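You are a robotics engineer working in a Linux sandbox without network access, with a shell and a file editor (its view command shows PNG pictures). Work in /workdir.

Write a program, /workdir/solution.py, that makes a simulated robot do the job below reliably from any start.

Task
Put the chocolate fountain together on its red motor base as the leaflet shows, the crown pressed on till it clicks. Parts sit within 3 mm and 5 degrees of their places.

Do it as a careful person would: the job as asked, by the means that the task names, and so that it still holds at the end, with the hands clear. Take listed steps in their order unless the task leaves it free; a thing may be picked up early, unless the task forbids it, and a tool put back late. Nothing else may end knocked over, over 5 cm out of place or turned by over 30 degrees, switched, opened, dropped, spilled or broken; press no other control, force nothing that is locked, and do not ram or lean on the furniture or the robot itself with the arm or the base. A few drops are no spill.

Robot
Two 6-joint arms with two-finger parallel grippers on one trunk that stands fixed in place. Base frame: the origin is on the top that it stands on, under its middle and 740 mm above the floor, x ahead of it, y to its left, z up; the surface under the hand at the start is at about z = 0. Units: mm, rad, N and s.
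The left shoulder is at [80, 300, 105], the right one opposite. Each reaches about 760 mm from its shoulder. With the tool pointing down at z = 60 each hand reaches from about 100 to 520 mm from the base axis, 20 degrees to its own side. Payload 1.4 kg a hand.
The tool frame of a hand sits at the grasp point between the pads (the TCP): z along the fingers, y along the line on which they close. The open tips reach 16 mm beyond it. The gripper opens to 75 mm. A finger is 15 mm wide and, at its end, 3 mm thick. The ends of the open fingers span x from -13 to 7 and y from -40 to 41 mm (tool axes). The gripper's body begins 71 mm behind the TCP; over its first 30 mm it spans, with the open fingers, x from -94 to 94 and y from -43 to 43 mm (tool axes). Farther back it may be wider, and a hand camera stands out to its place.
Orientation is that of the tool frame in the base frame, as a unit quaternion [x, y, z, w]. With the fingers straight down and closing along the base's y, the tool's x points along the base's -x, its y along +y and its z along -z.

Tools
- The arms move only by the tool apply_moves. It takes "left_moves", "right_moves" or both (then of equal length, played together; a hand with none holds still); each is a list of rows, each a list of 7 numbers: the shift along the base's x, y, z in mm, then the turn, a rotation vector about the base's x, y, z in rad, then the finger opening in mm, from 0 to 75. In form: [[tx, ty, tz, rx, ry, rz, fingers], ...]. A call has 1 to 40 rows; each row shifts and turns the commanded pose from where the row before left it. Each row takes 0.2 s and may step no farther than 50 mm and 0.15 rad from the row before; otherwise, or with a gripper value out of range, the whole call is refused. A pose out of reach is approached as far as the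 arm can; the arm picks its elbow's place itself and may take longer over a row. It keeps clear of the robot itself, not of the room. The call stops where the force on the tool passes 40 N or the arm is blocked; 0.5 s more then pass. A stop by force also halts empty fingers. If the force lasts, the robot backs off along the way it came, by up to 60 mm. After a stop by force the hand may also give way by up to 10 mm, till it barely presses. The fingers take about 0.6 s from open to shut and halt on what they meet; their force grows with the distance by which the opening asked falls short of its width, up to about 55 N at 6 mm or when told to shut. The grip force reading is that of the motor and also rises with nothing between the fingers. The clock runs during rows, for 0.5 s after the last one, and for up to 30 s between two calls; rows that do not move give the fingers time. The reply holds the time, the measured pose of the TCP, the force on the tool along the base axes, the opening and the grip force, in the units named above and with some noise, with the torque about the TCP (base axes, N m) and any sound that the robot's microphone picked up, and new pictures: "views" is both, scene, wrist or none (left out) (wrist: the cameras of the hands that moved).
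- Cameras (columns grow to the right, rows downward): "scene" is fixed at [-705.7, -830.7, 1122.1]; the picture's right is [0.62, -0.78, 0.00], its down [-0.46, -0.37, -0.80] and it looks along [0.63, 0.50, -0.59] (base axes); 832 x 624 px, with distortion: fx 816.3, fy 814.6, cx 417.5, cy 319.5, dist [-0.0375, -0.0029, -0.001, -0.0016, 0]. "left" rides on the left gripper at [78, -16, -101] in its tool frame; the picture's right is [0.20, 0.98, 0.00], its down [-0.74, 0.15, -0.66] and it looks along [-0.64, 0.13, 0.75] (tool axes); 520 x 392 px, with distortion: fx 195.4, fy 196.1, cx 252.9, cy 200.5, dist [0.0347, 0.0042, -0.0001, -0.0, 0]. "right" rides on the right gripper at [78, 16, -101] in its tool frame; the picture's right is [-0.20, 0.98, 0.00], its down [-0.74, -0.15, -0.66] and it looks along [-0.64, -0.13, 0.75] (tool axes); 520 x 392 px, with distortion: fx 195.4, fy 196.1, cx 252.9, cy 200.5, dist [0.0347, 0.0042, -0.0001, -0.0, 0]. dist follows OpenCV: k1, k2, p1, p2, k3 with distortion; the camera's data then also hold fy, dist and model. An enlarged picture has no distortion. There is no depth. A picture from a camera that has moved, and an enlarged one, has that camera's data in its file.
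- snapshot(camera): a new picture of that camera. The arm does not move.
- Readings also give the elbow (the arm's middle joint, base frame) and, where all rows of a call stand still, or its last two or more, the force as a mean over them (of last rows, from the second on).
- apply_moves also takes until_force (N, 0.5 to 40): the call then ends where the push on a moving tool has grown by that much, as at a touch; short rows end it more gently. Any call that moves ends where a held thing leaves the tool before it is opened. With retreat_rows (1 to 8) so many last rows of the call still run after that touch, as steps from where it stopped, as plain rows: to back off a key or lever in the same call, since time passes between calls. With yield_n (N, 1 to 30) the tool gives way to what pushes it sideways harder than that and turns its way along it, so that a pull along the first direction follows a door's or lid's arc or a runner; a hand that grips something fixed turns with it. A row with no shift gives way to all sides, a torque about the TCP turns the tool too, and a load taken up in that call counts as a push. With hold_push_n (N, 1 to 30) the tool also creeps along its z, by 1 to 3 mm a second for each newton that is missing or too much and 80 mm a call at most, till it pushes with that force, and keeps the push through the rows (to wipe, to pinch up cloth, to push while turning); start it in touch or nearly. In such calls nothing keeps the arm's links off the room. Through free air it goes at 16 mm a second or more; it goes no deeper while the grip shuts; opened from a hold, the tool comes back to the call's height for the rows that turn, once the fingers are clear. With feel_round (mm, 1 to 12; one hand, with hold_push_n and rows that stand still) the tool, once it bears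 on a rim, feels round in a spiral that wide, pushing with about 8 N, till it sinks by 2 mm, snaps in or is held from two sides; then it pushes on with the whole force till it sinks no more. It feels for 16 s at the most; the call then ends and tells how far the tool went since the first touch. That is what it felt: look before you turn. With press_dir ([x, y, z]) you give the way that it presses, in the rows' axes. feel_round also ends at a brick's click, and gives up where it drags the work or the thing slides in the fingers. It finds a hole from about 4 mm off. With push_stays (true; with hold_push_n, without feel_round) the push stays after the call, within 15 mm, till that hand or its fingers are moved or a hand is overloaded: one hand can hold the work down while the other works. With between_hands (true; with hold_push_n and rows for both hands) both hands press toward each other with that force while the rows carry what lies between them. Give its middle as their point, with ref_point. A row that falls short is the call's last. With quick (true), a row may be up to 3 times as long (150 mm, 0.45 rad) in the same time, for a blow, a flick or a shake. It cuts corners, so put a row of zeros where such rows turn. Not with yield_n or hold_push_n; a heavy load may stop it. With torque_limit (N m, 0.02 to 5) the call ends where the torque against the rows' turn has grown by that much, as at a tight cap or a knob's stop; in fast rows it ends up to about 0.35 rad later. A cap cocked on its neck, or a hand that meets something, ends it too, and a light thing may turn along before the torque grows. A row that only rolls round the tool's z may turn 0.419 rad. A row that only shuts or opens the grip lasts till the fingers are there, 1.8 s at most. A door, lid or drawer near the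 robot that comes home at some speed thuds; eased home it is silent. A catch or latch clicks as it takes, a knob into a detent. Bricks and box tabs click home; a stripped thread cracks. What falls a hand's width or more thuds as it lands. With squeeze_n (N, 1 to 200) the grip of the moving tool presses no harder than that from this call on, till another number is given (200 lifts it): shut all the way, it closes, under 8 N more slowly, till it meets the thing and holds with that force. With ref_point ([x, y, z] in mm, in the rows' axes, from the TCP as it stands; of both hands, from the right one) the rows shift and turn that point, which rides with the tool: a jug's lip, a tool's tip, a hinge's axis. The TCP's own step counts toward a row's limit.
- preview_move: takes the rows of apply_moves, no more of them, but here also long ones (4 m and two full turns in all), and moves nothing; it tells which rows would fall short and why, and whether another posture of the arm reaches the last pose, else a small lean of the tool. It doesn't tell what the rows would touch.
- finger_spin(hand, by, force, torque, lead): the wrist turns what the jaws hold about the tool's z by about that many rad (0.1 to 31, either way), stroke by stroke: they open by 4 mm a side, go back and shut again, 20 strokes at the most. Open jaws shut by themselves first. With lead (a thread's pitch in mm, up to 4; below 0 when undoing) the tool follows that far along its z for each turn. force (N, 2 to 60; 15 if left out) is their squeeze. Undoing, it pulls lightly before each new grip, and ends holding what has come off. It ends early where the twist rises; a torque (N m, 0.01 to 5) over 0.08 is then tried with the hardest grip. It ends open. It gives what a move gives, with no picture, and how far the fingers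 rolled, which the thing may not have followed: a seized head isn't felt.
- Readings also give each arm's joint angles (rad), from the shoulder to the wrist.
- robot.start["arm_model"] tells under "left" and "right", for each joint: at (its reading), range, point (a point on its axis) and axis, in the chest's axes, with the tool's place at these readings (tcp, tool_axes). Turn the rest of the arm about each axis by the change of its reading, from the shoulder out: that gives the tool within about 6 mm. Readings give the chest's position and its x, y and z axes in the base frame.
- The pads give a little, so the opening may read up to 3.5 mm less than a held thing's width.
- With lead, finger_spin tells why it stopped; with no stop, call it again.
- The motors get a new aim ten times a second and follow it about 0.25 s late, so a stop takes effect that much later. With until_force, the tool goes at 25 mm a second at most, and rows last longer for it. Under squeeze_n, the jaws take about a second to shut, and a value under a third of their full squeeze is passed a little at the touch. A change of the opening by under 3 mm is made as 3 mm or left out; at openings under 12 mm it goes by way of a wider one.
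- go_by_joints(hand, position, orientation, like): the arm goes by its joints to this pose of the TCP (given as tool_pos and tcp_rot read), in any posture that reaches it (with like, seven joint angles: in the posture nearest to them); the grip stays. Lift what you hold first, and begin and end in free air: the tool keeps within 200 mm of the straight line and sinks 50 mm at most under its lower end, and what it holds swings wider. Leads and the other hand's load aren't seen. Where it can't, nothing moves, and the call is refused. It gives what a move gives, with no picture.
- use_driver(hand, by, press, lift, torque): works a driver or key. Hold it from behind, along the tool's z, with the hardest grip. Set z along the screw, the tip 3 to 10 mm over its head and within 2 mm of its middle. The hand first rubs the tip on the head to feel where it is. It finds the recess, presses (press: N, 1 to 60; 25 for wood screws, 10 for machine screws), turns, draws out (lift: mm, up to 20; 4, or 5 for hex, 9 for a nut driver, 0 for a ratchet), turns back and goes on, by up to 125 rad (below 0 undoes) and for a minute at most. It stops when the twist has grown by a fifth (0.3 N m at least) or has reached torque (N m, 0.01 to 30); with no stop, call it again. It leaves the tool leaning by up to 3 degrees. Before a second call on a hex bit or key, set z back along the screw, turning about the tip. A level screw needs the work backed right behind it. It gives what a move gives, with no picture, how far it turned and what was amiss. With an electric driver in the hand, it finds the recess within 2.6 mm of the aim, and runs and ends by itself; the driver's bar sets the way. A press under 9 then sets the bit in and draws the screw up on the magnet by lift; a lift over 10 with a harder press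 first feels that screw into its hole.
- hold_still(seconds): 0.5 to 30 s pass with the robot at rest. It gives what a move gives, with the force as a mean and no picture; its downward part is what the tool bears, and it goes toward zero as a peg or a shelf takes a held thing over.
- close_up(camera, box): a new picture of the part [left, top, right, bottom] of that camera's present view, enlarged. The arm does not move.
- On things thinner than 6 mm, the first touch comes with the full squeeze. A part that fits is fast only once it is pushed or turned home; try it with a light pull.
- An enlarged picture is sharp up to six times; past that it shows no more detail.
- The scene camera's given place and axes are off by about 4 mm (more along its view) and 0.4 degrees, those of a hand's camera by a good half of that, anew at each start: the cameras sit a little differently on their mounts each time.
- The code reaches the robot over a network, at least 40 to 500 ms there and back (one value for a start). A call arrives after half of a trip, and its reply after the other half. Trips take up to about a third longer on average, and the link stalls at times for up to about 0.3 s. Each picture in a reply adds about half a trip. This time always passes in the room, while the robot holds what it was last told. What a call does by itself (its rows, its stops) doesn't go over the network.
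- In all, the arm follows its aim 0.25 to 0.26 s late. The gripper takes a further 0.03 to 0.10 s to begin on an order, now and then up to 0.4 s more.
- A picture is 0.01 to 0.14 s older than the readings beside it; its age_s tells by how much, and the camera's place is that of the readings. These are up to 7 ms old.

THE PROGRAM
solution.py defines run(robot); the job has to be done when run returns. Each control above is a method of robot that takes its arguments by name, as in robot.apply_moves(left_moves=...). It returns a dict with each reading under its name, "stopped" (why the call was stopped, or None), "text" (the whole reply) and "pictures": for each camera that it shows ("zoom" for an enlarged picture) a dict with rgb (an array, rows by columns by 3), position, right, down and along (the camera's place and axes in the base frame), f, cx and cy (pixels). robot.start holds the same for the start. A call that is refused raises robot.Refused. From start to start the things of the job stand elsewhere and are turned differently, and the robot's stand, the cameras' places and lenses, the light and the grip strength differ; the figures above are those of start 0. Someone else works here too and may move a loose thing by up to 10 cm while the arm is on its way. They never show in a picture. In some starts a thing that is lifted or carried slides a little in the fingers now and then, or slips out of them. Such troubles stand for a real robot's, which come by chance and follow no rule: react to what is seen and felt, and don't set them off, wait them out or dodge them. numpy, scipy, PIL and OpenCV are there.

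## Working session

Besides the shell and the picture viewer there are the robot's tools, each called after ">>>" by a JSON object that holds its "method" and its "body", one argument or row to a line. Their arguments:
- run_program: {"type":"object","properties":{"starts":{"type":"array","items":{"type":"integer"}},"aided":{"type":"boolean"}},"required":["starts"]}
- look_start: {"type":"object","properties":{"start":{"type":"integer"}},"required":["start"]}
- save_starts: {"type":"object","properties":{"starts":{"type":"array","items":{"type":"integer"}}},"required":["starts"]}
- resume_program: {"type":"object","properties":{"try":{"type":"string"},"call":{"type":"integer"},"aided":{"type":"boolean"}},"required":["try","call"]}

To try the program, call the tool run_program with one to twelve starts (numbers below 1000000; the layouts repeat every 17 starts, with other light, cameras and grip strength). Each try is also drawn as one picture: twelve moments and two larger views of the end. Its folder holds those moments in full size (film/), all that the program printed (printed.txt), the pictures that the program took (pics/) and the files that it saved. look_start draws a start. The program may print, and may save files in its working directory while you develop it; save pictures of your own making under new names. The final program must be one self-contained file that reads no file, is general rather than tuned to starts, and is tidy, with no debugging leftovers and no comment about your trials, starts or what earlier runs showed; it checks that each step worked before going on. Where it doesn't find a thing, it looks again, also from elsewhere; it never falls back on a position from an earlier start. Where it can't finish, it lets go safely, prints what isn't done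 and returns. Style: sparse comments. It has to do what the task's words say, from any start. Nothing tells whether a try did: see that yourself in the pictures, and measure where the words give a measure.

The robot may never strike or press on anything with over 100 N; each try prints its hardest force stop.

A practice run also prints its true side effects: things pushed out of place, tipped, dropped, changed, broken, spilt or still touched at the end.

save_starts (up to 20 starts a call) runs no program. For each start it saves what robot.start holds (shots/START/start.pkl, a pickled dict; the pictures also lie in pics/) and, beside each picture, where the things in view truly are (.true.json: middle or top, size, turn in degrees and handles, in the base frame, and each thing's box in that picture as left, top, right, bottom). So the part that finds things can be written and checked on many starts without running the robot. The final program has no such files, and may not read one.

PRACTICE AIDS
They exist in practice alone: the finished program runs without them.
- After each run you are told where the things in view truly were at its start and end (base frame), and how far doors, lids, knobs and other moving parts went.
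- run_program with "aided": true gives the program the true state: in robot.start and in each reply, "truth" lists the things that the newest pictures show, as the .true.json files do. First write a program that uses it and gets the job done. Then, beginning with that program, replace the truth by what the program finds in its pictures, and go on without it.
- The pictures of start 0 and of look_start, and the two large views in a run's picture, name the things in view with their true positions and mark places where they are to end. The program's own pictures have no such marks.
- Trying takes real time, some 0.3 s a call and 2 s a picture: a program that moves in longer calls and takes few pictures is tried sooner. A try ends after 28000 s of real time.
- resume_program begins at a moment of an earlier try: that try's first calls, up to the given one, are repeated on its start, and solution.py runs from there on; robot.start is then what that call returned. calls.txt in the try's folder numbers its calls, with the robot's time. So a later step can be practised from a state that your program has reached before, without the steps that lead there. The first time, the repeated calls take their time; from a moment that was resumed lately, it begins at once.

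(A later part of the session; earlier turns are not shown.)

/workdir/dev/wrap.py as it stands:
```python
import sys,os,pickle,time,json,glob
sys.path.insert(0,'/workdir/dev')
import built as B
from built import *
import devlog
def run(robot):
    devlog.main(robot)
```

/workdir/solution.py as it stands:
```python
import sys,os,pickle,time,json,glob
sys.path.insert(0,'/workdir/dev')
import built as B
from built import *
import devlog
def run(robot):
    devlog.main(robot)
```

```bash
cd /workdir && wc -l src/* dev/*.py && cat dev/build.py && cat dev/devlog.py && cat dev/cfg.json
```

```text
    84 src/a_base.py
   145 src/b_shapes.py
    65 src/c_kin.py
   177 src/d_vision.py
   120 src/e_belief.py
   152 src/f_arm.py
   142 src/g_plan.py
   105 src/h_bench.py
   118 src/i_find.py
   129 src/j_survey.py
   134 src/k_handle.py
   316 src/l_job.py
    10 dev/b2.py
     5 dev/build.py
  1212 dev/built.py
    60 dev/bundle.py
     5 dev/crop.py
    12 dev/d1.py
    15 dev/d2.py
    16 dev/d3.py
    80 dev/devlog.py
    41 dev/dry.py
    18 dev/err1.py
    35 dev/err2.py
    37 dev/err3.py
    26 dev/exp_close.py
    18 dev/exp_finger.py
    52 dev/exp_fric.py
    67 dev/exp_gather.py
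    15 dev/exp_press.py
    19 dev/exp_stiff.py
    23 dev/exp_survey.py
    41 dev/fake.py
    21 dev/fr1.py
    15 dev/fr2.py
    11 dev/fr3.py
    35 dev/kin0.py
     9 dev/lg.py
     6 dev/load.py
    17 dev/plot.py
    12 dev/raw1.py
    16 dev/reach.py
    32 dev/rect.py
    10 dev/s1.py
     7 dev/s2.py
    14 dev/s3.py
    14 dev/s4.py
    34 dev/s5.py
    15 dev/s6.py
     5 dev/show.py
     8 dev/sv.py
    14 dev/t1.py
    19 dev/tip1.py
    15 dev/tip2.py
    15 dev/tip3.py
    24 dev/util.py
     8 dev/v1.py
    10 dev/v2.py
    10 dev/v3.py
     7 dev/wrap.py
  3897 total
import glob,sys
src=''.join(open(f).read().rstrip('\n')+'\n\n\n' for f in sorted(glob.glob('/workdir/src/[a-z]_*.py'))).rstrip('\n')+'\n'
open('/workdir/dev/built.py','w').write(src)
if len(sys.argv)>1 and sys.argv[1]=='final': open('/workdir/solution.py','w').write(src)
else: open('/workdir/solution.py','w').write(open('/workdir/dev/wrap.py').read())
import sys,os,pickle,time,json,glob,traceback,copy
import built as B
from built import *
np.set_printoptions(precision=1,suppress=True,linewidth=170)
NAMES={'fountain motor base':'base','fountain basin':'basin','fountain tower':'tower','large fountain tier':'large','medium fountain tier':'medium','small fountain tier':'small','fountain auger':'auger','fountain crown':'crown'}
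CFG=json.load(open('/workdir/dev/cfg.json'))
F=open('log.txt','w',buffering=1)
def log(*a): print(*a,file=F)
class Proxy:
    def __init__(s,robot): s.__dict__.update(r=robot,n=0,start=robot.start,truth={})
    def __getattr__(s,k):
        f=getattr(s.r,k)
        if k=='Refused': return f
        def g(**kw):
            s.n+=1;r=f(**kw)
            if r.get('stopped'): log('   STOP',s.n,r['stopped'])
            if r.get('heard'): log('   SOUND',s.n,r['heard'])
            for t in r.get('truth') or []:
                if t['name'] in NAMES: s.truth[NAMES[t['name']]]=t
            return r
        return g
ST={'k':0,'fits':[]}
_fit=B.fit
def fit2(view,bodies,S,others=(),pivot=None):
    m=_fit(view,bodies,S,others,pivot);ST['fits'].append((m,S));return m
B.fit=fit2
_measure=B.Bench.measure
def measure(self,camera,view,part,*a,**k):
    ST['fits']=[];ok=_measure(self,camera,view,part,*a,**k)
    if not hasattr(view,'id'): ST['k']+=1;view.id=ST['k'];view.im=view.rgb.copy()
    log('      pic%d call%d %s %s %s'%(view.id,self.robot.n,camera.name,part.name+'*'*bool(k.get('along')),ok),' | '.join('%.2f n%d s%.0f %s'%(m.score,m.count,m.twist@np.linalg.solve(S,m.twist),m.twist[:3]) for m,S in ST['fits']))
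    self.settle(camera,view)
    L=Outline(view,[part.body],[p.body for p in self.known([part])],np.zeros(3),5.)
    for u in L.uv: cv2.circle(view.im,tuple(np.rint(u*16).astype(int)),12,(0,255,0) if ok else (255,0,255),-1,cv2.LINE_AA,4)
    os.makedirs('v',exist_ok=True);im=view.im.copy();cv2.putText(im,'%d %s'%(view.id,camera.name),(5,18),0,.6,(255,255,0),2);cv2.imwrite('v/%03d.jpg'%view.id,im[...,::-1])
    return ok
B.Bench.measure=measure
def trace(self,part,target):
    height,error,lean=self.offset(part)
    if part.on in self.arms: error=self.split(part.on,error)
    a=part.on if part.on in self.arms else None;t=self.robot.truth.get(part.name)
    log('  %s call%d h %.1f err %s lean %.1f -> %.1f'%(part.name,self.robot.n,height,error[:2],np.degrees(lean),target),*(('F',a.force,'lag',1e3*(a.command-a.q),'grip %.1f'%a.opening) if a else ()),*((t['foot_top_z'],t['tilt']) if t else ()))
B.Job.trace=trace
B.Job.note=lambda self,*a: log('NOTE',*[np.round(x,2).tolist() if isinstance(x,np.ndarray) else x for x in a],'call',self.robot.n)
def wrap(cls,name):
    f=getattr(cls,name)
    def g(self,*a,**k):
        d=lambda x: getattr(x,'side',None) or getattr(x,'name',None) or (round(float(x),2) if isinstance(x,float) else '%.0f'%np.degrees(np.arctan2(-x.load.axis[0],-x.load.axis[2])) if isinstance(x,Grip) else '')
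        log(name,*[d(x) for x in a],'call',self.robot.n,'t%.0f'%(time.time()-T0));return f(self,*a,**k)
    setattr(cls,name,g)
T0=time.time()
for n in CFG.get('wrap',[]):
    if hasattr(B.Job,n): wrap(B.Job,n)
def save(job,tag):
    r=job.robot;job.robot=None
    for a in job.arms: a.robot=None
    pickle.dump((job,r.n),open('state_%s.pkl'%tag,'wb'));job.robot=r
    for a in job.arms: a.robot=r
    log('SAVED',tag,'call',r.n)
B.Job.checkpoint=save
def main(robot):
    robot=Proxy(robot)
    if CFG.get('raw'): return __import__(CFG['raw']).main(robot,CFG)
    if CFG.get('resume'):
        job,robot.n=pickle.load(open('/workdir/runs/'+CFG['resume'],'rb'));job.robot=robot
        for a in job.arms: a.robot=robot
    else:
        job=Job(robot)
        job.survey()
        log('FOUND',*['%s %s'%(p.name,p.body.middle[:2].round()) for p in job.known()],'call',robot.n)
    try:
        if CFG.get('exp'): return __import__(CFG['exp']).main(job)
        for n in STEPS:
            if job.parts[n] in job.stack: continue
            save(job,n)
            job.install(job.parts[n])
            if n==CFG.get('last'): break
        print('DONE')
    except Exception as e:
        log(traceback.format_exc());print('FAILED',repr(e))
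{"raw":"exp_survey"}
```

```bash
cd /workdir && cat src/a_base.py src/b_shapes.py src/c_kin.py
```

```text
"""Assembles the chocolate fountain: basin, tower, three tiers, auger, crown."""
import functools

import cv2
import numpy as np
from scipy.linalg import block_diag
from scipy.sparse.csgraph import dijkstra
from scipy.spatial import ConvexHull, KDTree
from scipy.spatial.transform import Rotation

EX, EY, UP = np.eye(3)
FLIP = np.diag([-1.0, 1.0, -1.0])
RNG = np.random.default_rng(0)
norm = np.linalg.norm
rad = np.radians


class Trouble(Exception):
    """A step did not work out."""


class Lost(Trouble):
    """A part is not where it was expected."""

    def __init__(self, part):
        super().__init__("the %s is not where it was expected" % part.name)
        self.part = part


def unit(v):
    return v / np.maximum(norm(v, axis=-1, keepdims=True), 1e-12)


def rot(w):
    w = np.asarray(w, float)
    return Rotation.from_rotvec(w.reshape(-1, 3)).as_matrix().reshape(w.shape[:-1] + (3, 3))


def rotvec(R):
    return Rotation.from_matrix(R).as_rotvec()


def about(axis, angle):
    return rot(np.multiply.outer(angle, axis))


def apply(R, v):
    return np.einsum("...ij,...j->...i", R, v)


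def swing(a, b):
    """Rotation vector of the shortest turn from direction a to direction b."""
    c = np.cross(a, b)
    return unit(c) * np.arctan2(norm(c, axis=-1), (a * b).sum(-1))[..., None]


def level(v):
    return np.asarray(v, float) * [1, 1, 0]


def bearing(v):
    return np.arctan2(v[..., 1], v[..., 0])


def polar(angle):
    return np.stack([np.cos(angle), np.sin(angle), np.zeros_like(angle)], -1)


def combinations(*values):
    return [grid.ravel() for grid in np.meshgrid(*values, indexing="ij")]


def shifted(point):
    """Turns a twist (shift, turn) about the origin into the same twist about a point."""
    A = np.eye(6)
    A[:3, 3:] = np.cross(np.eye(3), point).T
    return A


def hand_rotation(heading, tilt):
    """Tool axes with the fingers leaning from straight down towards a heading."""
    return about(UP, heading) @ about(EY, -np.asarray(tilt)) @ FLIP


class Shape:
    """A turned part: its section as (radius, height), anticlockwise.
    A third entry marks a crisp edge (1), or the start of a ribbed stretch that has an outline only from afar (2)."""

    def __init__(self, *section):
        self.rz = np.array([v[:2] for v in section], float)
        self.crisp, self.ribbed = (np.array([v[2:] == (mark,) for v in section]) for mark in (1, 2))
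        self.step = np.roll(self.rz, -1, 0) - self.rz
        self.normal = unit(self.step[:, ::-1] * [1, -1])
        self.radius, self.height = self.rz.max(0)

    @functools.cache
    def cloud(self, spacing):
        """Points all over the surface."""
        rings = []
        for start, step in zip(self.rz, self.step):
            for r, z in np.linspace(start, start + step, int(norm(step) / spacing) + 1, endpoint=False):
                if all(np.hypot(r - a, z - b) > spacing / 3 for a, b in rings):
                    rings.append((r, z))
        return np.vstack([r * polar(np.linspace(0, 2 * np.pi, int(7 * r / spacing) + 2)[1:]) + z * UP for r, z in rings])

    def contour(self, rho, h, spacing):
        """Points, tangents and outward directions of the edges seen from (rho, 0, h)."""
        rows = []
        for i, (r, z) in enumerate(self.rz):
            before, after = self.normal[i - 1], self.normal[i]
            if self.ribbed[i] and spacing < 2.5:
                continue
            if r > 0:
                n = max(int(2 * np.pi * r / spacing), 12)
                phi = (np.arange(n) + 0.5) * 2 * np.pi / n
                f0, f1 = (m[0] * (rho * np.cos(phi) - r) + m[1] * (h - z) > 0 for m in (before, after))
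                phi = phi[(f0 != f1) | (f0 & self.crisp[i])]
                rows.append(np.broadcast_arrays(r, z, phi, 0, 1, 0, *unit(before + after)))
            length = norm(self.step[i])
            if after[0] > 0.05 and length > 3:
                cos = (r - after[1] * (h - z) / after[0]) / rho
                if abs(cos) < 0.97:
                    n = max(int(length / spacing), 1)
                    rr, zz = (self.rz[i] + np.outer((np.arange(n) + 0.5) / n, self.step[i])).T
                    dr, dz = self.step[i] / length
                    for phi in (np.arccos(cos), -np.arccos(cos)):
                        rows.append(np.broadcast_arrays(rr, zz, phi, dr, 0, dz, *after))
        r, z, phi, tr, tp, tz, nr, nz = np.hstack([np.array(row, float) for row in rows])
        c, s = np.cos(phi), np.sin(phi)
        return (np.c_[r * c, r * s, z], np.c_[tr * c - tp * s, tr * s + tp * c, tz], np.c_[nr * c, nr * s, nz])

    def blocks(self, X, D):
        """Which of the sight lines X + t D (0 < t < 1) meet the part."""
        (nr, nz), c = self.normal.T, (self.normal * self.rz).sum(1)
        dd, xd, xx = ((a[:, :2] * b[:, :2]).sum(1)[:, None] for a, b in ((D, D), (X, D), (X, X)))
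        u, v = c - nz * X[:, 2:], -nz * D[:, 2:]
        A, B, C = nr ** 2 * dd - v * v, nr ** 2 * xd - u * v, nr ** 2 * xx - u * u
        root = np.sqrt(np.maximum(B * B - A * C, 0))
        hit = np.zeros(len(X), bool)
        for t in (-B + root, -B - root):
            t = t / np.where(np.abs(A) < 1e-9, 1e-9, A)
            r = np.sqrt(np.maximum(dd * t * t + 2 * xd * t + xx, 0)) - self.rz[:, 0]
            z = X[:, 2:] + t * D[:, 2:] - self.rz[:, 1]
            s = (r * self.step[:, 0] + z * self.step[:, 1]) / (self.step ** 2).sum(1)
            hit |= ((t > 0) & (t < 1) & (s >= 0) & (s <= 1) & (np.abs(r * nr + z * nz) < 0.02)).any(1)
        return hit


def tier_shape(bore, *dome):
    return Shape(*dome, (bore + 2.5, 21.1, 1), (bore + 2.5, 33.05, 1), (bore, 33.05, 1), (bore, 18.55, 1),
                 (dome[-1][0] - 1, dome[-1][1] - 2), (dome[0][0] - 2, 0))


SHAPES = {
    "base": Shape((0, 0), (66, 0), (66, 3.2), (70, 3.2), (74, 11.5), (66, 62), (61.4, 66), (7.9, 66, 1), (7.9, 86.5),
                  (6.7, 88), (4, 88, 1), (4, 99.8), (2.6, 101), (0, 101)),
    "basin": Shape((8.6, 0, 1), (62, 0), (70.8, 5.2), (83.3, 32.5), (87, 35.4), (87, 36.1, 1), (81.4, 34.6, 1),
                   (70.5, 8.3, 1), (12.8, 2.1, 1), (12.8, 18.1, 1), (11.8, 19.1, 1), (8.6, 19.1, 1)),
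    "tower": Shape((13.3, 0, 1), (24.5, 0, 1), (24.5, 61.7, 1), (22, 61.7), (22, 93.7, 1), (19.5, 93.7),
                   (19.5, 123.75, 1), (17, 123.75), (17, 154, 1), (13.3, 154, 1)),
    "large": tier_shape(22.5, (60, 0, 1), (58, 8.15, 1), (42, 17)),
    "medium": tier_shape(20, (49, 0, 1), (47.6, 6.2), (36.6, 17.6)),
    "small": tier_shape(17.5, (38, 0, 1), (36, 7.5), (29.8, 17.3)),
    "auger": Shape((4.8, 0, 1), (11.35, 0, 1), (11.35, 16, 2), (10.8, 20, 2), (10.8, 117, 2), (6, 124), (6, 160, 1),
                   (0, 160), (0, 14), (4.8, 14)),
    "crown": Shape((17.5, 0), (20, 0, 1), (20, 19.8, 1), (16.1, 19.8, 1), (16.1, 12.2), (8.1, 12.2, 1), (8.1, 9.6),
                   (17.5, 9.6)),
}


class Body:
    """A part in space: the middle of its underside and the direction of its axis."""

    def __init__(self, name, foot, axis=UP):
        self.name, self.shape = name, SHAPES[name]
        self.foot, self.axis = np.array(foot, float), unit(np.array(axis, float))

    def at(self, height):
        return self.foot + height * self.axis

    @property
    def middle(self):
        return self.at(self.shape.height / 2)

    def moved(self, R=np.eye(3), shift=0.0, pivot=0.0):
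        return Body(self.name, R @ (self.foot - pivot) + pivot + shift, R @ self.axis)

    def frame(self, eye):
        side = unit(np.cross(self.axis, eye - self.foot + 1e-6))
        return np.array([np.cross(side, self.axis), side, self.axis])

    def cloud(self, spacing):
        return self.shape.cloud(spacing) @ self.frame(self.foot + [1, 2, 3]) + self.foot

    def contour(self, eye, spacing):
        F = self.frame(eye)
        rho, _, h = F @ (eye - self.foot)
        points, tangents, outward = self.shape.contour(rho, h, spacing)
        return points @ F + self.foot, tangents @ F, outward @ F

    def blocks(self, X, eye):
        F = self.frame(eye)
        return self.shape.blocks((X - self.foot) @ F.T, (eye - X) @ F.T)


class Hull:
    """A convex piece of the robot that may hide things."""

    def __init__(self, corners):
        self.planes = ConvexHull(corners).equations

    def blocks(self, X, eye):
        n, c = self.planes[:, :3], self.planes[:, 3]
        rate = (eye - X) @ n.T
        t = -(X @ n.T + c) / np.where(np.abs(rate) < 1e-9, 1e-9, rate)
        return np.where(rate < 0, t, 0).max(1, initial=0) < np.where(rate >= 0, t, 1).min(1, initial=1)


class Balls:
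    def __init__(self, centres, radii):
        self.centres, self.radii = centres, radii

    def blocks(self, X, eye):
        d, c = X - eye, self.centres - eye
        dd, dc, cc = (d * d).sum(1)[:, None], d @ c.T, (c * c).sum(1)
        t = np.clip(dc / dd, 0, 1)
        return ((cc - 2 * t * dc + t * t * dd < self.radii ** 2) & (cc > self.radii ** 2)).any(1)


class Chain:
    """Kinematics of one arm; angles count from upper arm upright, forearm ahead, fingers down."""
    UPPER = np.array([0, 0, 264.0])
    FORE = np.array([245.0, 0, 60])
    WRIST = np.array([0, 0, -74.0])
    TOOL = np.array([44.0, 0, 166.3])
    SHOULDER = np.array([20.0, 0, 105])
    ZERO = np.array([0, 0, 1, 1, 1, 0]) * np.pi / 2
    USED = [0, 1, 3, 4, 5, 6]

    def __init__(self, model):
        self.foot = level(model["point"][0])
        s = np.sign(model["axis"][0][2])
        self.sign = np.array([s, 1, 1, 1, -s, -s])
        ends = np.array([self.angles(e) for e in np.array(model["range"]).T])
        self.low, self.high = ends.min(0), ends.max(0)

    def angles(self, reading):
        return self.sign * (np.asarray(reading)[self.USED] - self.ZERO)

    def links(self, q):
        """Shoulder, elbow, wrist, roll centre, TCP and the tool's axes."""
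        q = np.asarray(q)
        R = about(UP, q[..., 0])
        points = [self.foot + R @ self.SHOULDER]
        for i, link in enumerate((self.UPPER, self.FORE, self.WRIST)):
            R = R @ about(EY, q[..., i + 1])
            points.append(points[-1] + R @ link)
        R = R @ about(EX, q[..., 4]) @ about(UP, q[..., 5]) @ FLIP
        return points + [points[-1] + R @ self.TOOL, R]

    def forward(self, q):
        return self.links(q)[-2:]

    def screws(self, q):
        """The twist that each joint gives the hand, and the lever of the hand's weight about it."""
        shoulder, elbow, wrist, centre, _, R = self.links(q)
        plane = about(UP, q[..., 0])
        pitch = plane[..., 1]
        side = (plane @ about(EY, q[..., 1:4].sum(-1)))[..., 0]
        axes = np.stack(np.broadcast_arrays(UP, pitch, pitch, pitch, side, -R[..., 2]), -2)
        points = np.stack(np.broadcast_arrays(self.foot, shoulder, elbow, wrist, centre, centre), -2)
        weight = (centre + 80 * R[..., 2])[..., None, :]
        lever = (np.cross(weight - points, -UP) * axes).sum(-1) / 1000
        return np.concatenate([np.cross(points, axes), axes], -1), lever

    def inverse(self, p, R):
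        """Joint angles for TCP poses, and how far they stay from the joints' and the reach's limits."""
        w = p - R @ self.TOOL - self.foot
        yaw = np.arctan2(w[..., 1], w[..., 0])
        M = about(UP, -yaw) @ R @ FLIP
        pitch = np.arctan2(M[..., 0, 2], M[..., 2, 2])
        out = np.hypot(w[..., 0], w[..., 1])
        x = out - self.SHOULDER[0] - self.WRIST[2] * np.sin(pitch)
        z = w[..., 2] - self.SHOULDER[2] - self.WRIST[2] * np.cos(pitch)
        a, b, d = norm(self.UPPER), norm(self.FORE), np.hypot(x, z)
        bend = np.arccos(np.clip((d * d - a * a - b * b) / (2 * a * b), -1, 1))
        q2 = np.arctan2(x, z) - np.arctan2(b * np.sin(bend), a + b * np.cos(bend))
        q3 = bend - np.arctan2(self.FORE[0], self.FORE[2])
        q = np.stack([yaw, q2, q3, pitch - q2 - q3, -np.arcsin(np.clip(M[..., 1, 2], -1, 1)),
                      np.arctan2(M[..., 1, 0], M[..., 1, 1])], -1)
        room = np.minimum(q - self.low, self.high - q).min(-1)
        return q, np.minimum.reduce([room, (bend - 0.4) / 2, (out - 60) / 200])
```

```bash
cd /workdir && cat src/d_vision.py src/e_belief.py src/f_arm.py
```

```text
class View:
    """A picture with its camera and the things that may block its sight."""
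    BINS = 8

    def __init__(self, picture, blockers=()):
        self.rgb = np.asarray(picture["rgb"])
        self.eye = np.array(picture["position"], float)
        self.axes = np.array([picture[k] for k in ("right", "down", "along")], float)
        self.f = np.array([picture["f"], picture.get("fy", picture["f"])], float)
        self.centre = np.array([picture["cx"], picture["cy"]], float)
        self.dist = np.array(picture.get("dist", np.zeros(5)), float)
        self.size = np.array(self.rgb.shape[1::-1])
        self.image = (255 * (self.rgb / 255.0) ** 0.7).astype(np.float32)
        self.blockers = list(blockers)
        self.maps = {}

    def project(self, P):
        c = (P - self.eye) @ self.axes.T
        xy = np.clip(c[..., :2] / np.maximum(c[..., 2:], 1e-6), -2, 2)
        x, y = xy[..., 0], xy[..., 1]
        k1, k2, p1, p2, k3 = self.dist
        r2 = x * x + y * y
        g = 1 + r2 * (k1 + r2 * (k2 + r2 * k3))
        uv = np.stack([x * g + 2 * p1 * x * y + p2 * (r2 + 2 * x * x), y * g + p1 * (r2 + 2 * y * y) + 2 * p2 * x * y], -1)
        return np.where(c[..., 2:] > 1, uv * self.f + self.centre, -1e4)

    def inside(self, uv, border=3):
        return ((uv > border) & (uv < self.size - 1 - border)).all(-1)

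    def sees(self, P, others=()):
        seen = self.inside(self.project(P))
        for b in [*self.blockers, *others]:
            if seen.any():
                seen[seen] = ~b.blocks(P[seen], self.eye)
        return seen

    def scale(self, point):
        """Pixels per millimetre at a point."""
        return self.f[0] / max((point - self.eye) @ self.axes[2], 20)

    def sample(self, image, uv):
        flat = uv.reshape(-1, uv.shape[-2], 2).astype(np.float32)
        out = cv2.remap(image, flat[..., 0], flat[..., 1], cv2.INTER_LINEAR, borderMode=cv2.BORDER_REPLICATE)
        return out.reshape(uv.shape[:-1] + image.shape[2:])

    def lookup(self, mask, P):
        """Which points fall on a mask's pixels."""
        uv = self.project(P)
        inside = self.inside(uv)
        u, v = np.moveaxis(np.rint(uv).astype(int) * inside[..., None], -1, 0)
        return inside & (mask[v, u] > 0)

    def edge_map(self, tolerance):
        """For each direction, how near a pixel lies to an edge of that direction, less what is usual around it."""
        if "thin" not in self.maps:
            smooth = cv2.GaussianBlur(self.image, (0, 0), 0.8)
            gx, gy = (cv2.Sobel(smooth, -1, *d) / 8 for d in ((1, 0), (0, 1)))
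            xx, xy, yy = (gx * gx).mean(2), (gx * gy).mean(2), (gy * gy).mean(2)
            angle, power = np.arctan2(2 * xy, xx - yy) / 2, np.hypot(2 * xy, xx - yy)
            grid = np.mgrid[:self.size[1], :self.size[0]][::-1].transpose(1, 2, 0)
            step = np.stack([np.cos(angle), np.sin(angle)], -1)
            ridge = power >= np.maximum(self.sample(power, grid + step), self.sample(power, grid - step))
            strength = ridge * power / (power + 16)
            self.maps["thin"] = [(strength * np.cos(angle - k * np.pi / self.BINS) ** 8).astype(np.float32)
                                 for k in range(self.BINS)]
        if tolerance not in self.maps:
            layers = []
            for thin in self.maps["thin"]:
                near = cv2.GaussianBlur(cv2.dilate(thin, np.ones((tolerance + 1,) * 2)), (0, 0), 0.4 * tolerance)
                layers.append(near - 0.7 * cv2.blur(near, (6 * tolerance + 1,) * 2))
            self.maps[tolerance] = np.array(layers)
        return self.maps[tolerance]

    def edge_score(self, uv, normals, tolerance):
        k = np.round(np.arctan2(normals[:, 1], normals[:, 0]) * self.BINS / np.pi).astype(int) % self.BINS
        u, v = (np.clip(np.rint(uv[..., i]).astype(int), 0, self.size[i] - 1) for i in (0, 1))
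        return self.edge_map(tolerance)[k, v, u] * self.inside(uv, 1)


class Outline:
    """The visible edges of some bodies in a view, and how they shift as the bodies move about a pivot."""

    def __init__(self, view, bodies, others, pivot, pitch):
        parts = [b.contour(view.eye, pitch / view.scale(b.middle)) for b in bodies]
        P, T, N = (np.vstack(a) for a in zip(*parts))
        seen = view.sees(P + 0.25 * N, [*bodies, *others])
        self.points, T = P[seen], T[seen]
        self.uv = view.project(self.points)
        slope = np.stack([(view.project(self.points + 0.01 * e) - self.uv) * 100 for e in np.eye(3)], -1)
        self.tangent = unit(apply(slope, T))
        self.normal = self.tangent[:, ::-1] * [1, -1]
        self.motion = np.concatenate([slope, np.cross((self.points - pivot)[:, None], slope)], -1)
        self.across = np.einsum("ni,nij->nj", self.normal, self.motion)

    def edges(self, view, reach):
        """Offsets and strengths of the edges in the picture along each normal."""
        d = np.arange(-reach - 2, reach + 2.1, 0.5)
        uv = self.uv[:, None] + d[:, None] * self.normal[:, None]
        line = sum(view.sample(view.image, uv + t * self.tangent[:, None]) for t in (-1.5, 0, 1.5)) / 3
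        line = cv2.GaussianBlur(line, (7, 1), 1.2)
        g = norm(line[:, 2:] - line[:, :-2], axis=2) / np.sqrt(3)
        a, b, c = g[:, :-2], g[:, 1:-1], g[:, 2:]
        offset = d[2:-2] + 0.25 * np.clip((a - c) / np.minimum(a - 2 * b + c, -1e-6), -2, 2)
        shoulder = cv2.dilate(g, np.ones((1, 9)))[:, 1:-1]
        return offset, ((b >= a) & (b > c) & (b > 0.45 * shoulder)) * b * b / (b * b + 9)


class Match:
    """Bodies fitted to a view: their twist from the guess, its information, and the share of edges found."""

    def __init__(self, guess, pivot, twist, info=None, score=0.0, count=0):
        self.guess, self.pivot, self.twist, self.info, self.score, self.count = guess, pivot, twist, info, score, count
        self.bodies = [self.carry(b) for b in guess]

    def carry(self, body):
        return body.moved(rot(self.twist[3:]), self.twist[:3], self.pivot)


def polish(view, bodies, others, pivot, prior, twist):
    """Pulls the outline onto the nearest edges."""
    for width in (2.5, 1.5, 1.0):
        line = Outline(view, Match(bodies, pivot, twist).bodies, others, pivot + twist[:3], 3.0)
        if len(line.uv) < 12:
            return Match(bodies, pivot, twist, np.zeros((6, 6)))
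        offset, strength = line.edges(view, 2 * width + 1)
        rows, step = np.arange(len(offset)), np.zeros(6)
        for _ in range(5):
            weights = strength * np.exp(-0.5 * ((offset - (line.across @ step)[:, None]) / (0.7 * width)) ** 2)
            pick = weights.argmax(1)
            weight = weights[rows, pick]
            info = line.across.T @ (weight[:, None] * line.across) * 0.5
            step = np.linalg.solve(info + prior, line.across.T @ (weight * offset[rows, pick]) * 0.5 - prior @ twist)
        twist = np.r_[twist[:3] + step[:3], rotvec(rot(step[3:]) @ rot(twist[3:]))]
    return Match(bodies, pivot, twist, info, weight.mean(), len(weight))


def fit(view, bodies, spread, others=(), pivot=None):
    """Fits bodies as one rigid thing; spread holds the doubt in their shift and their turn about the pivot."""
    pivot = bodies[0].middle if pivot is None else pivot
    cov = np.diag(np.square(spread)) if np.ndim(spread) == 1 else spread
    prior = np.linalg.inv(cov)
    pitch = max(3.0, max(b.shape.radius * view.scale(b.middle) for b in bodies) / 9)
    line = Outline(view, bodies, others, pivot, pitch)
    if len(line.uv) < 12:
        return Match(bodies, pivot, np.zeros(6), np.zeros((6, 6)))
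    extent = np.sqrt(np.einsum("ni,ij,nj->n", line.across, cov, line.across).mean())
    seeds = [np.zeros(6)]
    if extent > 1.5:
        twists = RNG.multivariate_normal(np.zeros(6), cov, 3000)
        stiffness = line.across.T @ line.across / len(line.uv)
        for tolerance in [t for t in (16, 8, 4) if t < extent / 1.5] + [2, 2]:
            uv = line.uv + (twists @ line.motion.reshape(-1, 6).T).reshape(len(twists), -1, 2)
            score = view.edge_score(uv, line.normal, tolerance).mean(1) - 0.003 * ((twists @ prior) * twists).sum(1)
            best = twists[np.argsort(-score)[:60]]
            jitter = np.linalg.inv(stiffness / (0.45 * tolerance) ** 2 + 4 * prior)
            twists = np.vstack([best, np.repeat(best, 20, 0) + RNG.multivariate_normal(np.zeros(6), jitter, 1200)])
        seeds = [best[0]]
        for t in best:
            if len(seeds) < 3 and all((t - s) @ stiffness @ (t - s) > 4 for s in seeds):
                seeds.append(t)
        seeds.append(np.zeros(6))
    matches = [polish(view, bodies, others, pivot, prior, s) for s in seeds]
    most = max(m.count for m in matches) or 1
    best = max(matches, key=lambda m: m.score * min(1, 1.3 * m.count / most) - 0.002 * m.twist @ prior @ m.twist)
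    return polish(view, bodies, others, pivot, prior, best.twist)


FINGER = np.array([(6, 0, 17), (-9, 0, 17), (6, 4, 17), (-9, 4, 17), (8, -1, -58), (8, 26, -58), (-70, -1, -58),
                   (-70, 26, -58), (8, 24, -42), (-60, 0, -35)], float)
PALM = np.array([(x, y, z) for x in (-94, 10) for y in (-46, 46) for z in (-57, -190)], float)


def hand_hulls(p, R, opening):
    fingers = [(FINGER + [0, opening / 2, 0]) * [1, s, 1] for s in (1, -1)]
    return [Hull(corners @ R.T + p) for corners in fingers + [PALM]]


class Belief:
    """One Gaussian estimate of the arms' and cameras' errors and of the parts' poses."""

    def __init__(self):
        self.x, self.P, self.slots = np.zeros(0), np.zeros((0, 0)), {}

    def add(self, key, sigmas):
        self.slots[key] = slice(len(self.x), len(self.x) + len(sigmas))
        self.x, self.P = np.r_[self.x, np.zeros(len(sigmas))], block_diag(self.P, np.diag(np.square(sigmas)))

    def __getitem__(self, key):
        return self.x[self.slots[key]]

    def columns(self, key, block):
        J = np.zeros((len(block), len(self.x)))
        J[:, self.slots[key]] = block
        return J

    def loosen(self, key, sigmas):
        self.P[self.slots[key], self.slots[key]] += np.diag(np.square(sigmas))

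    def forget(self, key, keep, sigmas):
        """Keeps only a share of what is known of an entry; the rest is zero give or take sigmas."""
        scale = np.ones(len(self.x))
        scale[self.slots[key]] = keep
        self.x, self.P = scale * self.x, scale[:, None] * self.P * scale
        self.loosen(key, sigmas * np.sqrt(1 - np.square(keep)))

    def absorb(self, H, S, match):
        """Takes in a fit that was made with the prior S on the twist H x."""
        gain = self.P @ H.T @ np.linalg.inv(S)
        self.x = self.x + gain @ match.twist
        self.P = self.P - gain @ (S - np.linalg.inv(match.info + np.linalg.inv(S))) @ gain.T
        self.P = (self.P + self.P.T) / 2


class Rider:
    """Something with an uncertain pose that stands on the table or rides on a hand or a part."""

    def __init__(self, belief, name, sigmas, pivot, on=None):
        self.belief, self.name, self.pivot, self.on = belief, name, pivot, on
        belief.add(name, sigmas)

    def carrier(self):
        return self.on.pose() if self.on else (np.zeros(3), np.eye(3))

    def correction(self):
        error = self.belief[self.name]
        E = rot(error[3:])
        return E, self.pivot + error[:3] - E @ self.pivot

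    def jacobian(self):
        p, R = self.carrier()
        pivot = p + R @ (self.pivot + self.belief[self.name][:3])
        J = self.belief.columns(self.name, shifted(-pivot) @ block_diag(R, R))
        return J + self.on.jacobian() if self.on else J


class Part(Rider):
    """A part of the fountain; its freedom says how it can move where it is."""
    STANDING = np.array([1, 1, 0, 0, 0, 0])
    LYING = np.array([1, 1, 0, 0, 0, 0.012])
    SEATED = np.array([0.35, 0.35, 0.4, 0.002, 0.002, 0])
    ASKEW = np.array([1, 1, 1, 0.02, 0.02, 0.02])
    HELD = np.array([1, 0.5, 1, 0.01, 0.025, 0.01])

    def __init__(self, belief, name):
        super().__init__(belief, name, np.zeros(6), np.zeros(3))
        self.guess, self.freedom = None, np.zeros(6)

    def put(self, body, freedom, doubt, on=None):
        """Starts a new estimate; the body is given in the axes of what it rides on."""
        self.belief.forget(self.name, 0, doubt * freedom + ([0.2] * 3 + [0.001] * 3))
        self.guess, self.freedom, self.on = body, freedom, on
        self.pivot = np.zeros(3) if freedom is self.HELD else body.foot

    def loosen(self, doubt):
        self.belief.loosen(self.name, doubt * self.freedom)

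    def rock(self):
        """A seated part may have shifted within its play."""
        if self.freedom is self.SEATED:
            self.belief.forget(self.name, np.array([0.85, 0.85, 1, 0, 0, 0]), self.SEATED)

    @property
    def local(self):
        return self.guess.moved(*self.correction())

    @property
    def body(self):
        p, R = self.carrier()
        return self.local.moved(R, p)

    def pose(self):
        body = self.body
        return body.foot, rot(swing(UP, body.axis))


class Camera(Rider):
    def __init__(self, belief, name, picture, hand=None):
        self.lens = View(picture)
        p, R = hand.chain.forward(hand.q) if hand else (np.zeros(3), np.eye(3))
        self.axes = rot(rotvec(self.lens.axes.T)).T @ R
        sigmas = [1.6] * 3 + [0.004] * 3 if hand else [4] * 3 + [0.006] * 3
        super().__init__(belief, name, sigmas, (self.lens.eye - p) @ R, hand)

    def aim(self, view=None):
        """Gives a view the camera's present pose."""
        view = view or self.lens
        (p, R), (E, t) = self.carrier(), self.correction()
        view.eye, view.axes = R @ (E @ self.pivot + t) + p, self.axes @ (R @ E).T
        return view

    def read(self, picture):
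        """The view in a picture; its camera data are also the finest reading of the arm."""
        view = View(picture)
        if self.on:
            R = rot(rotvec(view.axes.T @ self.axes))
            self.on.note(view.eye - R @ self.pivot, R)
        return self.aim(view)
HAND_BALLS = np.array([(x, y, -72, 17) for x in (-80, -44, -8) for y in (-30, 0, 30)]
                      + [(-44, 0, z, 33) for z in (-105, -135, -166)] + [(x, 0, -118, 12) for x in (0, 22, 44)], float)
FINGER_BALLS = np.array([(-2, 2, 10, 6), (-6, 4, -4, 10), (-6, 8, -24, 13), (-28, 7, -20, 11), (-7, 12, -46, 14),
                         (-34, 12, -42, 14), (-60, 12, -45, 14), (-82, 12, -55, 12)], float)
LINK_BALLS = [(0, 0, 48), (0, 0.33, 42), (0, 0.66, 42), (1, 0, 55), (1, 0.25, 48), (1, 0.5, 38), (1, 0.75, 38),
              (2, 0, 42), (2, 0.5, 40), (2, 1, 36)]


class Arm:
    """One arm: what its readings mean in truth, and how to steer its sticky joints."""
    SLOP = np.array([2.5, 1.5, 1.5, 2, 2, 3]) / 1000
    FRICTION = np.array([6, 10, 11, 11, 8, 7]) / 1000
    STIFFNESS = np.array([80, 80, 80, 10, 10, 10]) * 1000

    def __init__(self, robot, side, belief):
        self.robot, self.side, self.belief = robot, side, belief
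        self.chain = Chain(robot.start["arm_model"][side])
        self.lag = np.outer([-1, 1], self.FRICTION)
        self.load = self.grip = self.camera = self.q = None
        self.heard, self.pinch = "", 0
        belief.add((side, "offset"), [0.015, 0.02, 0.025, 0.055, 0.04, 0.06])
        belief.add((side, "sag"), [0, 0.03, 0.04, 0.06, 0.04, 0])
        belief.add((side, "slop"), self.SLOP)
        belief.add((side, "mount"), [11, 5, 5, 0.005, 0.012, 0.001])
        self.read(robot.start)
        self.command, self.width = self.q, 75

    def read(self, reply):
        self.note(np.array(reply[self.side + "_tool_pos"]), Rotation.from_quat(reply[self.side + "_tcp_rot"]).as_matrix())
        self.opening, self.force = reply[self.side + "_opening"], np.array(reply[self.side + "_wrist_force"])
        self.heard += str(reply.get("heard") or "")

    def note(self, p, R):
        q = self.chain.inverse(p, R)[0]
        if self.q is not None:
            self.travelled(np.abs(q - self.q))
        self.q = q

    def travelled(self, way):
        """The gears' play is new after a move, and the model of the arm is a little less sure."""
        self.belief.forget((self.side, "slop"), np.exp(-np.maximum(way - 0.0015, 0) / 0.01), self.SLOP)
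        self.belief.loosen((self.side, "offset"), 0.0012 * np.sqrt(way))

    def error(self, q):
        offset, sag, slop = (self.belief[self.side, key] for key in ("offset", "sag", "slop"))
        return offset + slop + sag * self.chain.screws(q)[1]

    def mount(self):
        error = self.belief[self.side, "mount"]
        E = rot(error[3:])
        return E, self.chain.foot + error[:3] - E @ self.chain.foot

    def links(self, q):
        (E, t), (*points, R) = self.mount(), self.chain.links(q + self.error(q))
        return [p @ E.T + t for p in points] + [E @ R]

    def pose(self, q=None):
        return self.links(self.q if q is None else q)[-2:]

    def jacobian(self):
        screws, lever = self.chain.screws(self.q + self.error(self.q))
        blocks = dict(offset=screws.T, slop=screws.T, sag=screws.T * lever, mount=shifted(-self.chain.foot))
        return sum(self.belief.columns((self.side, key), block) for key, block in blocks.items())

    def solve(self, p, R):
        """The readings at which the tool truly has a pose, and their room to the limits."""
        E, t = self.mount()
        q, room = self.chain.inverse((p - t) @ E, E.T @ R)
        q = q - self.error(q - self.error(q))
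        return q, np.minimum(room + 0.04, np.minimum(q - self.chain.low, self.chain.high - q).min(-1))

    def balls(self, q, opening, load=None):
        """Centres and radii of balls that cover the arm's links, then its hand and the load (in tool axes)."""
        *joints, p, R = self.links(q)
        local = [HAND_BALLS, [(*(self.camera.pivot + [6, 0, -8]), 17)]]
        local += [(FINGER_BALLS + [0, opening / 2, 0, 0]) * [1, s, 1, 1] for s in (1, -1)]
        if load is not None:
            local.append(np.insert(load.cloud(25), 3, 3, axis=1))
        local = np.vstack(local)
        links = np.stack([joints[i] + t * (joints[i + 1] - joints[i]) for i, t, _ in LINK_BALLS], -2)
        hand = p[..., None, :] + local[:, :3] @ np.swapaxes(R, -1, -2)
        return np.concatenate([links, hand], -2), np.r_[[b[2] for b in LINK_BALLS], local[:, 3]]

    def blockers(self, q=None):
        q = self.q if q is None else q
        centres, radii = self.balls(q, self.opening)
        n = len(LINK_BALLS) + len(HAND_BALLS)
        used = np.r_[:len(LINK_BALLS), n - 3:n + 1]
        links = Balls(np.vstack([centres[used], self.chain.foot + 40 * UP]), np.r_[radii[used], 50])
        return hand_hulls(*self.pose(q), self.opening) + [links]

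    def rows(self, commands):
        P, R = self.chain.forward(np.vstack([self.command, commands]))
        return np.c_[np.diff(P, axis=0), rotvec(R[1:] @ R[:-1].transpose(0, 2, 1)), np.full(len(commands), self.width)]

    def play(self, commands, **options):
        """Sends joint commands as rows."""
        rows = self.rows(commands)
        splits = np.maximum(norm(rows[:, :3], axis=1) / 42, norm(rows[:, 3:6], axis=1) / 0.13).astype(int) + 1
        commands = np.vstack([np.linspace(a, b, n + 1)[1:] for a, b, n in zip([self.command, *commands], commands, splits)])
        for batch in np.split(commands, range(40, len(commands), 40)):
            reply = self.robot.apply_moves(**{self.side + "_moves": self.rows(batch).tolist()}, **options)
            self.read(reply)
            self.command = self.q if reply["stopped"] else batch[-1]
            if self.load and (self.opening < self.pinch - 5 or "left the tool" in (reply["stopped"] or "")):
                part, self.load = self.load, None
                raise Lost(part)
            if reply["stopped"]:
                raise Trouble("the %s arm was stopped: %s" % (self.side, reply["stopped"]))

    def follow(self, path, free=True):
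        """Goes along a path of readings, leading each joint by its friction; in free air it learns that lead."""
        steps = np.diff(np.vstack([self.q, path]), axis=0)
        way = np.abs(steps).sum(0)
        up = 0.5 + 0.5 * np.sign(steps) * (way > 0.0012)
        self.play(path + self.lag[0] * (1 - up) + self.lag[1] * up)
        if free:
            miss = path[-1] - self.q
            gain = np.where(np.abs(miss) > 0.008, 0.6, 0.25)
            self.lag += gain * miss * np.array([1 - 0.3 * up[-1], 0.7 + 0.3 * up[-1]])

    def sweep(self, *postures, pace=1.0):
        """Readings row by row along straight lines in joint space, eased at both ends."""
        path = []
        for a, b in zip((self.q,) + postures, postures):
            line = np.linspace(a, b, 12)
            P, R = self.chain.forward(line)
            turn = norm(rotvec(R[1:] @ R[:-1].transpose(0, 2, 1)), axis=1).max()
            n = int(11 * max(norm(np.diff(P, axis=0), axis=1).max() / 24, turn / 0.07) / pace) + 1
            path.append(a + np.outer(0.5 - 0.5 * np.cos(np.pi * np.arange(1, n + 1) / n), b - a))
        return np.vstack(path)

    def glide(self, p, R, stride=8.0, free=True):
        """Takes the tool along a straight line to a pose."""
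        p0, R0 = self.pose()
        turn = rotvec(R @ R0.T)
        t = np.linspace(0, 1, int(max(norm(p - p0) / stride, norm(turn) / 0.04)) + 2)[1:, None]
        path, room = self.solve(p0 + t * (p - p0), rot(t * turn) @ R0)
        if room.min() < -0.02 or np.abs(np.diff(np.vstack([self.q, path]), axis=0)).max() > 0.3:
            raise Trouble("the hand cannot go that way")
        self.follow(path, free)

    def fingers(self, width, **options):
        self.width = width
        self.play(np.array([self.command] * 2), **options)



    def push(self, rest, point, force):
        """Leans the joints from a resting command so that a point of the hand presses straight down."""
        levers = (self.chain.screws(self.q + self.error(self.q))[0] @ shifted(point).T)[:, 2]
        self.play(np.linspace(self.command, rest - force * levers / self.STIFFNESS, 4)[1:])
```

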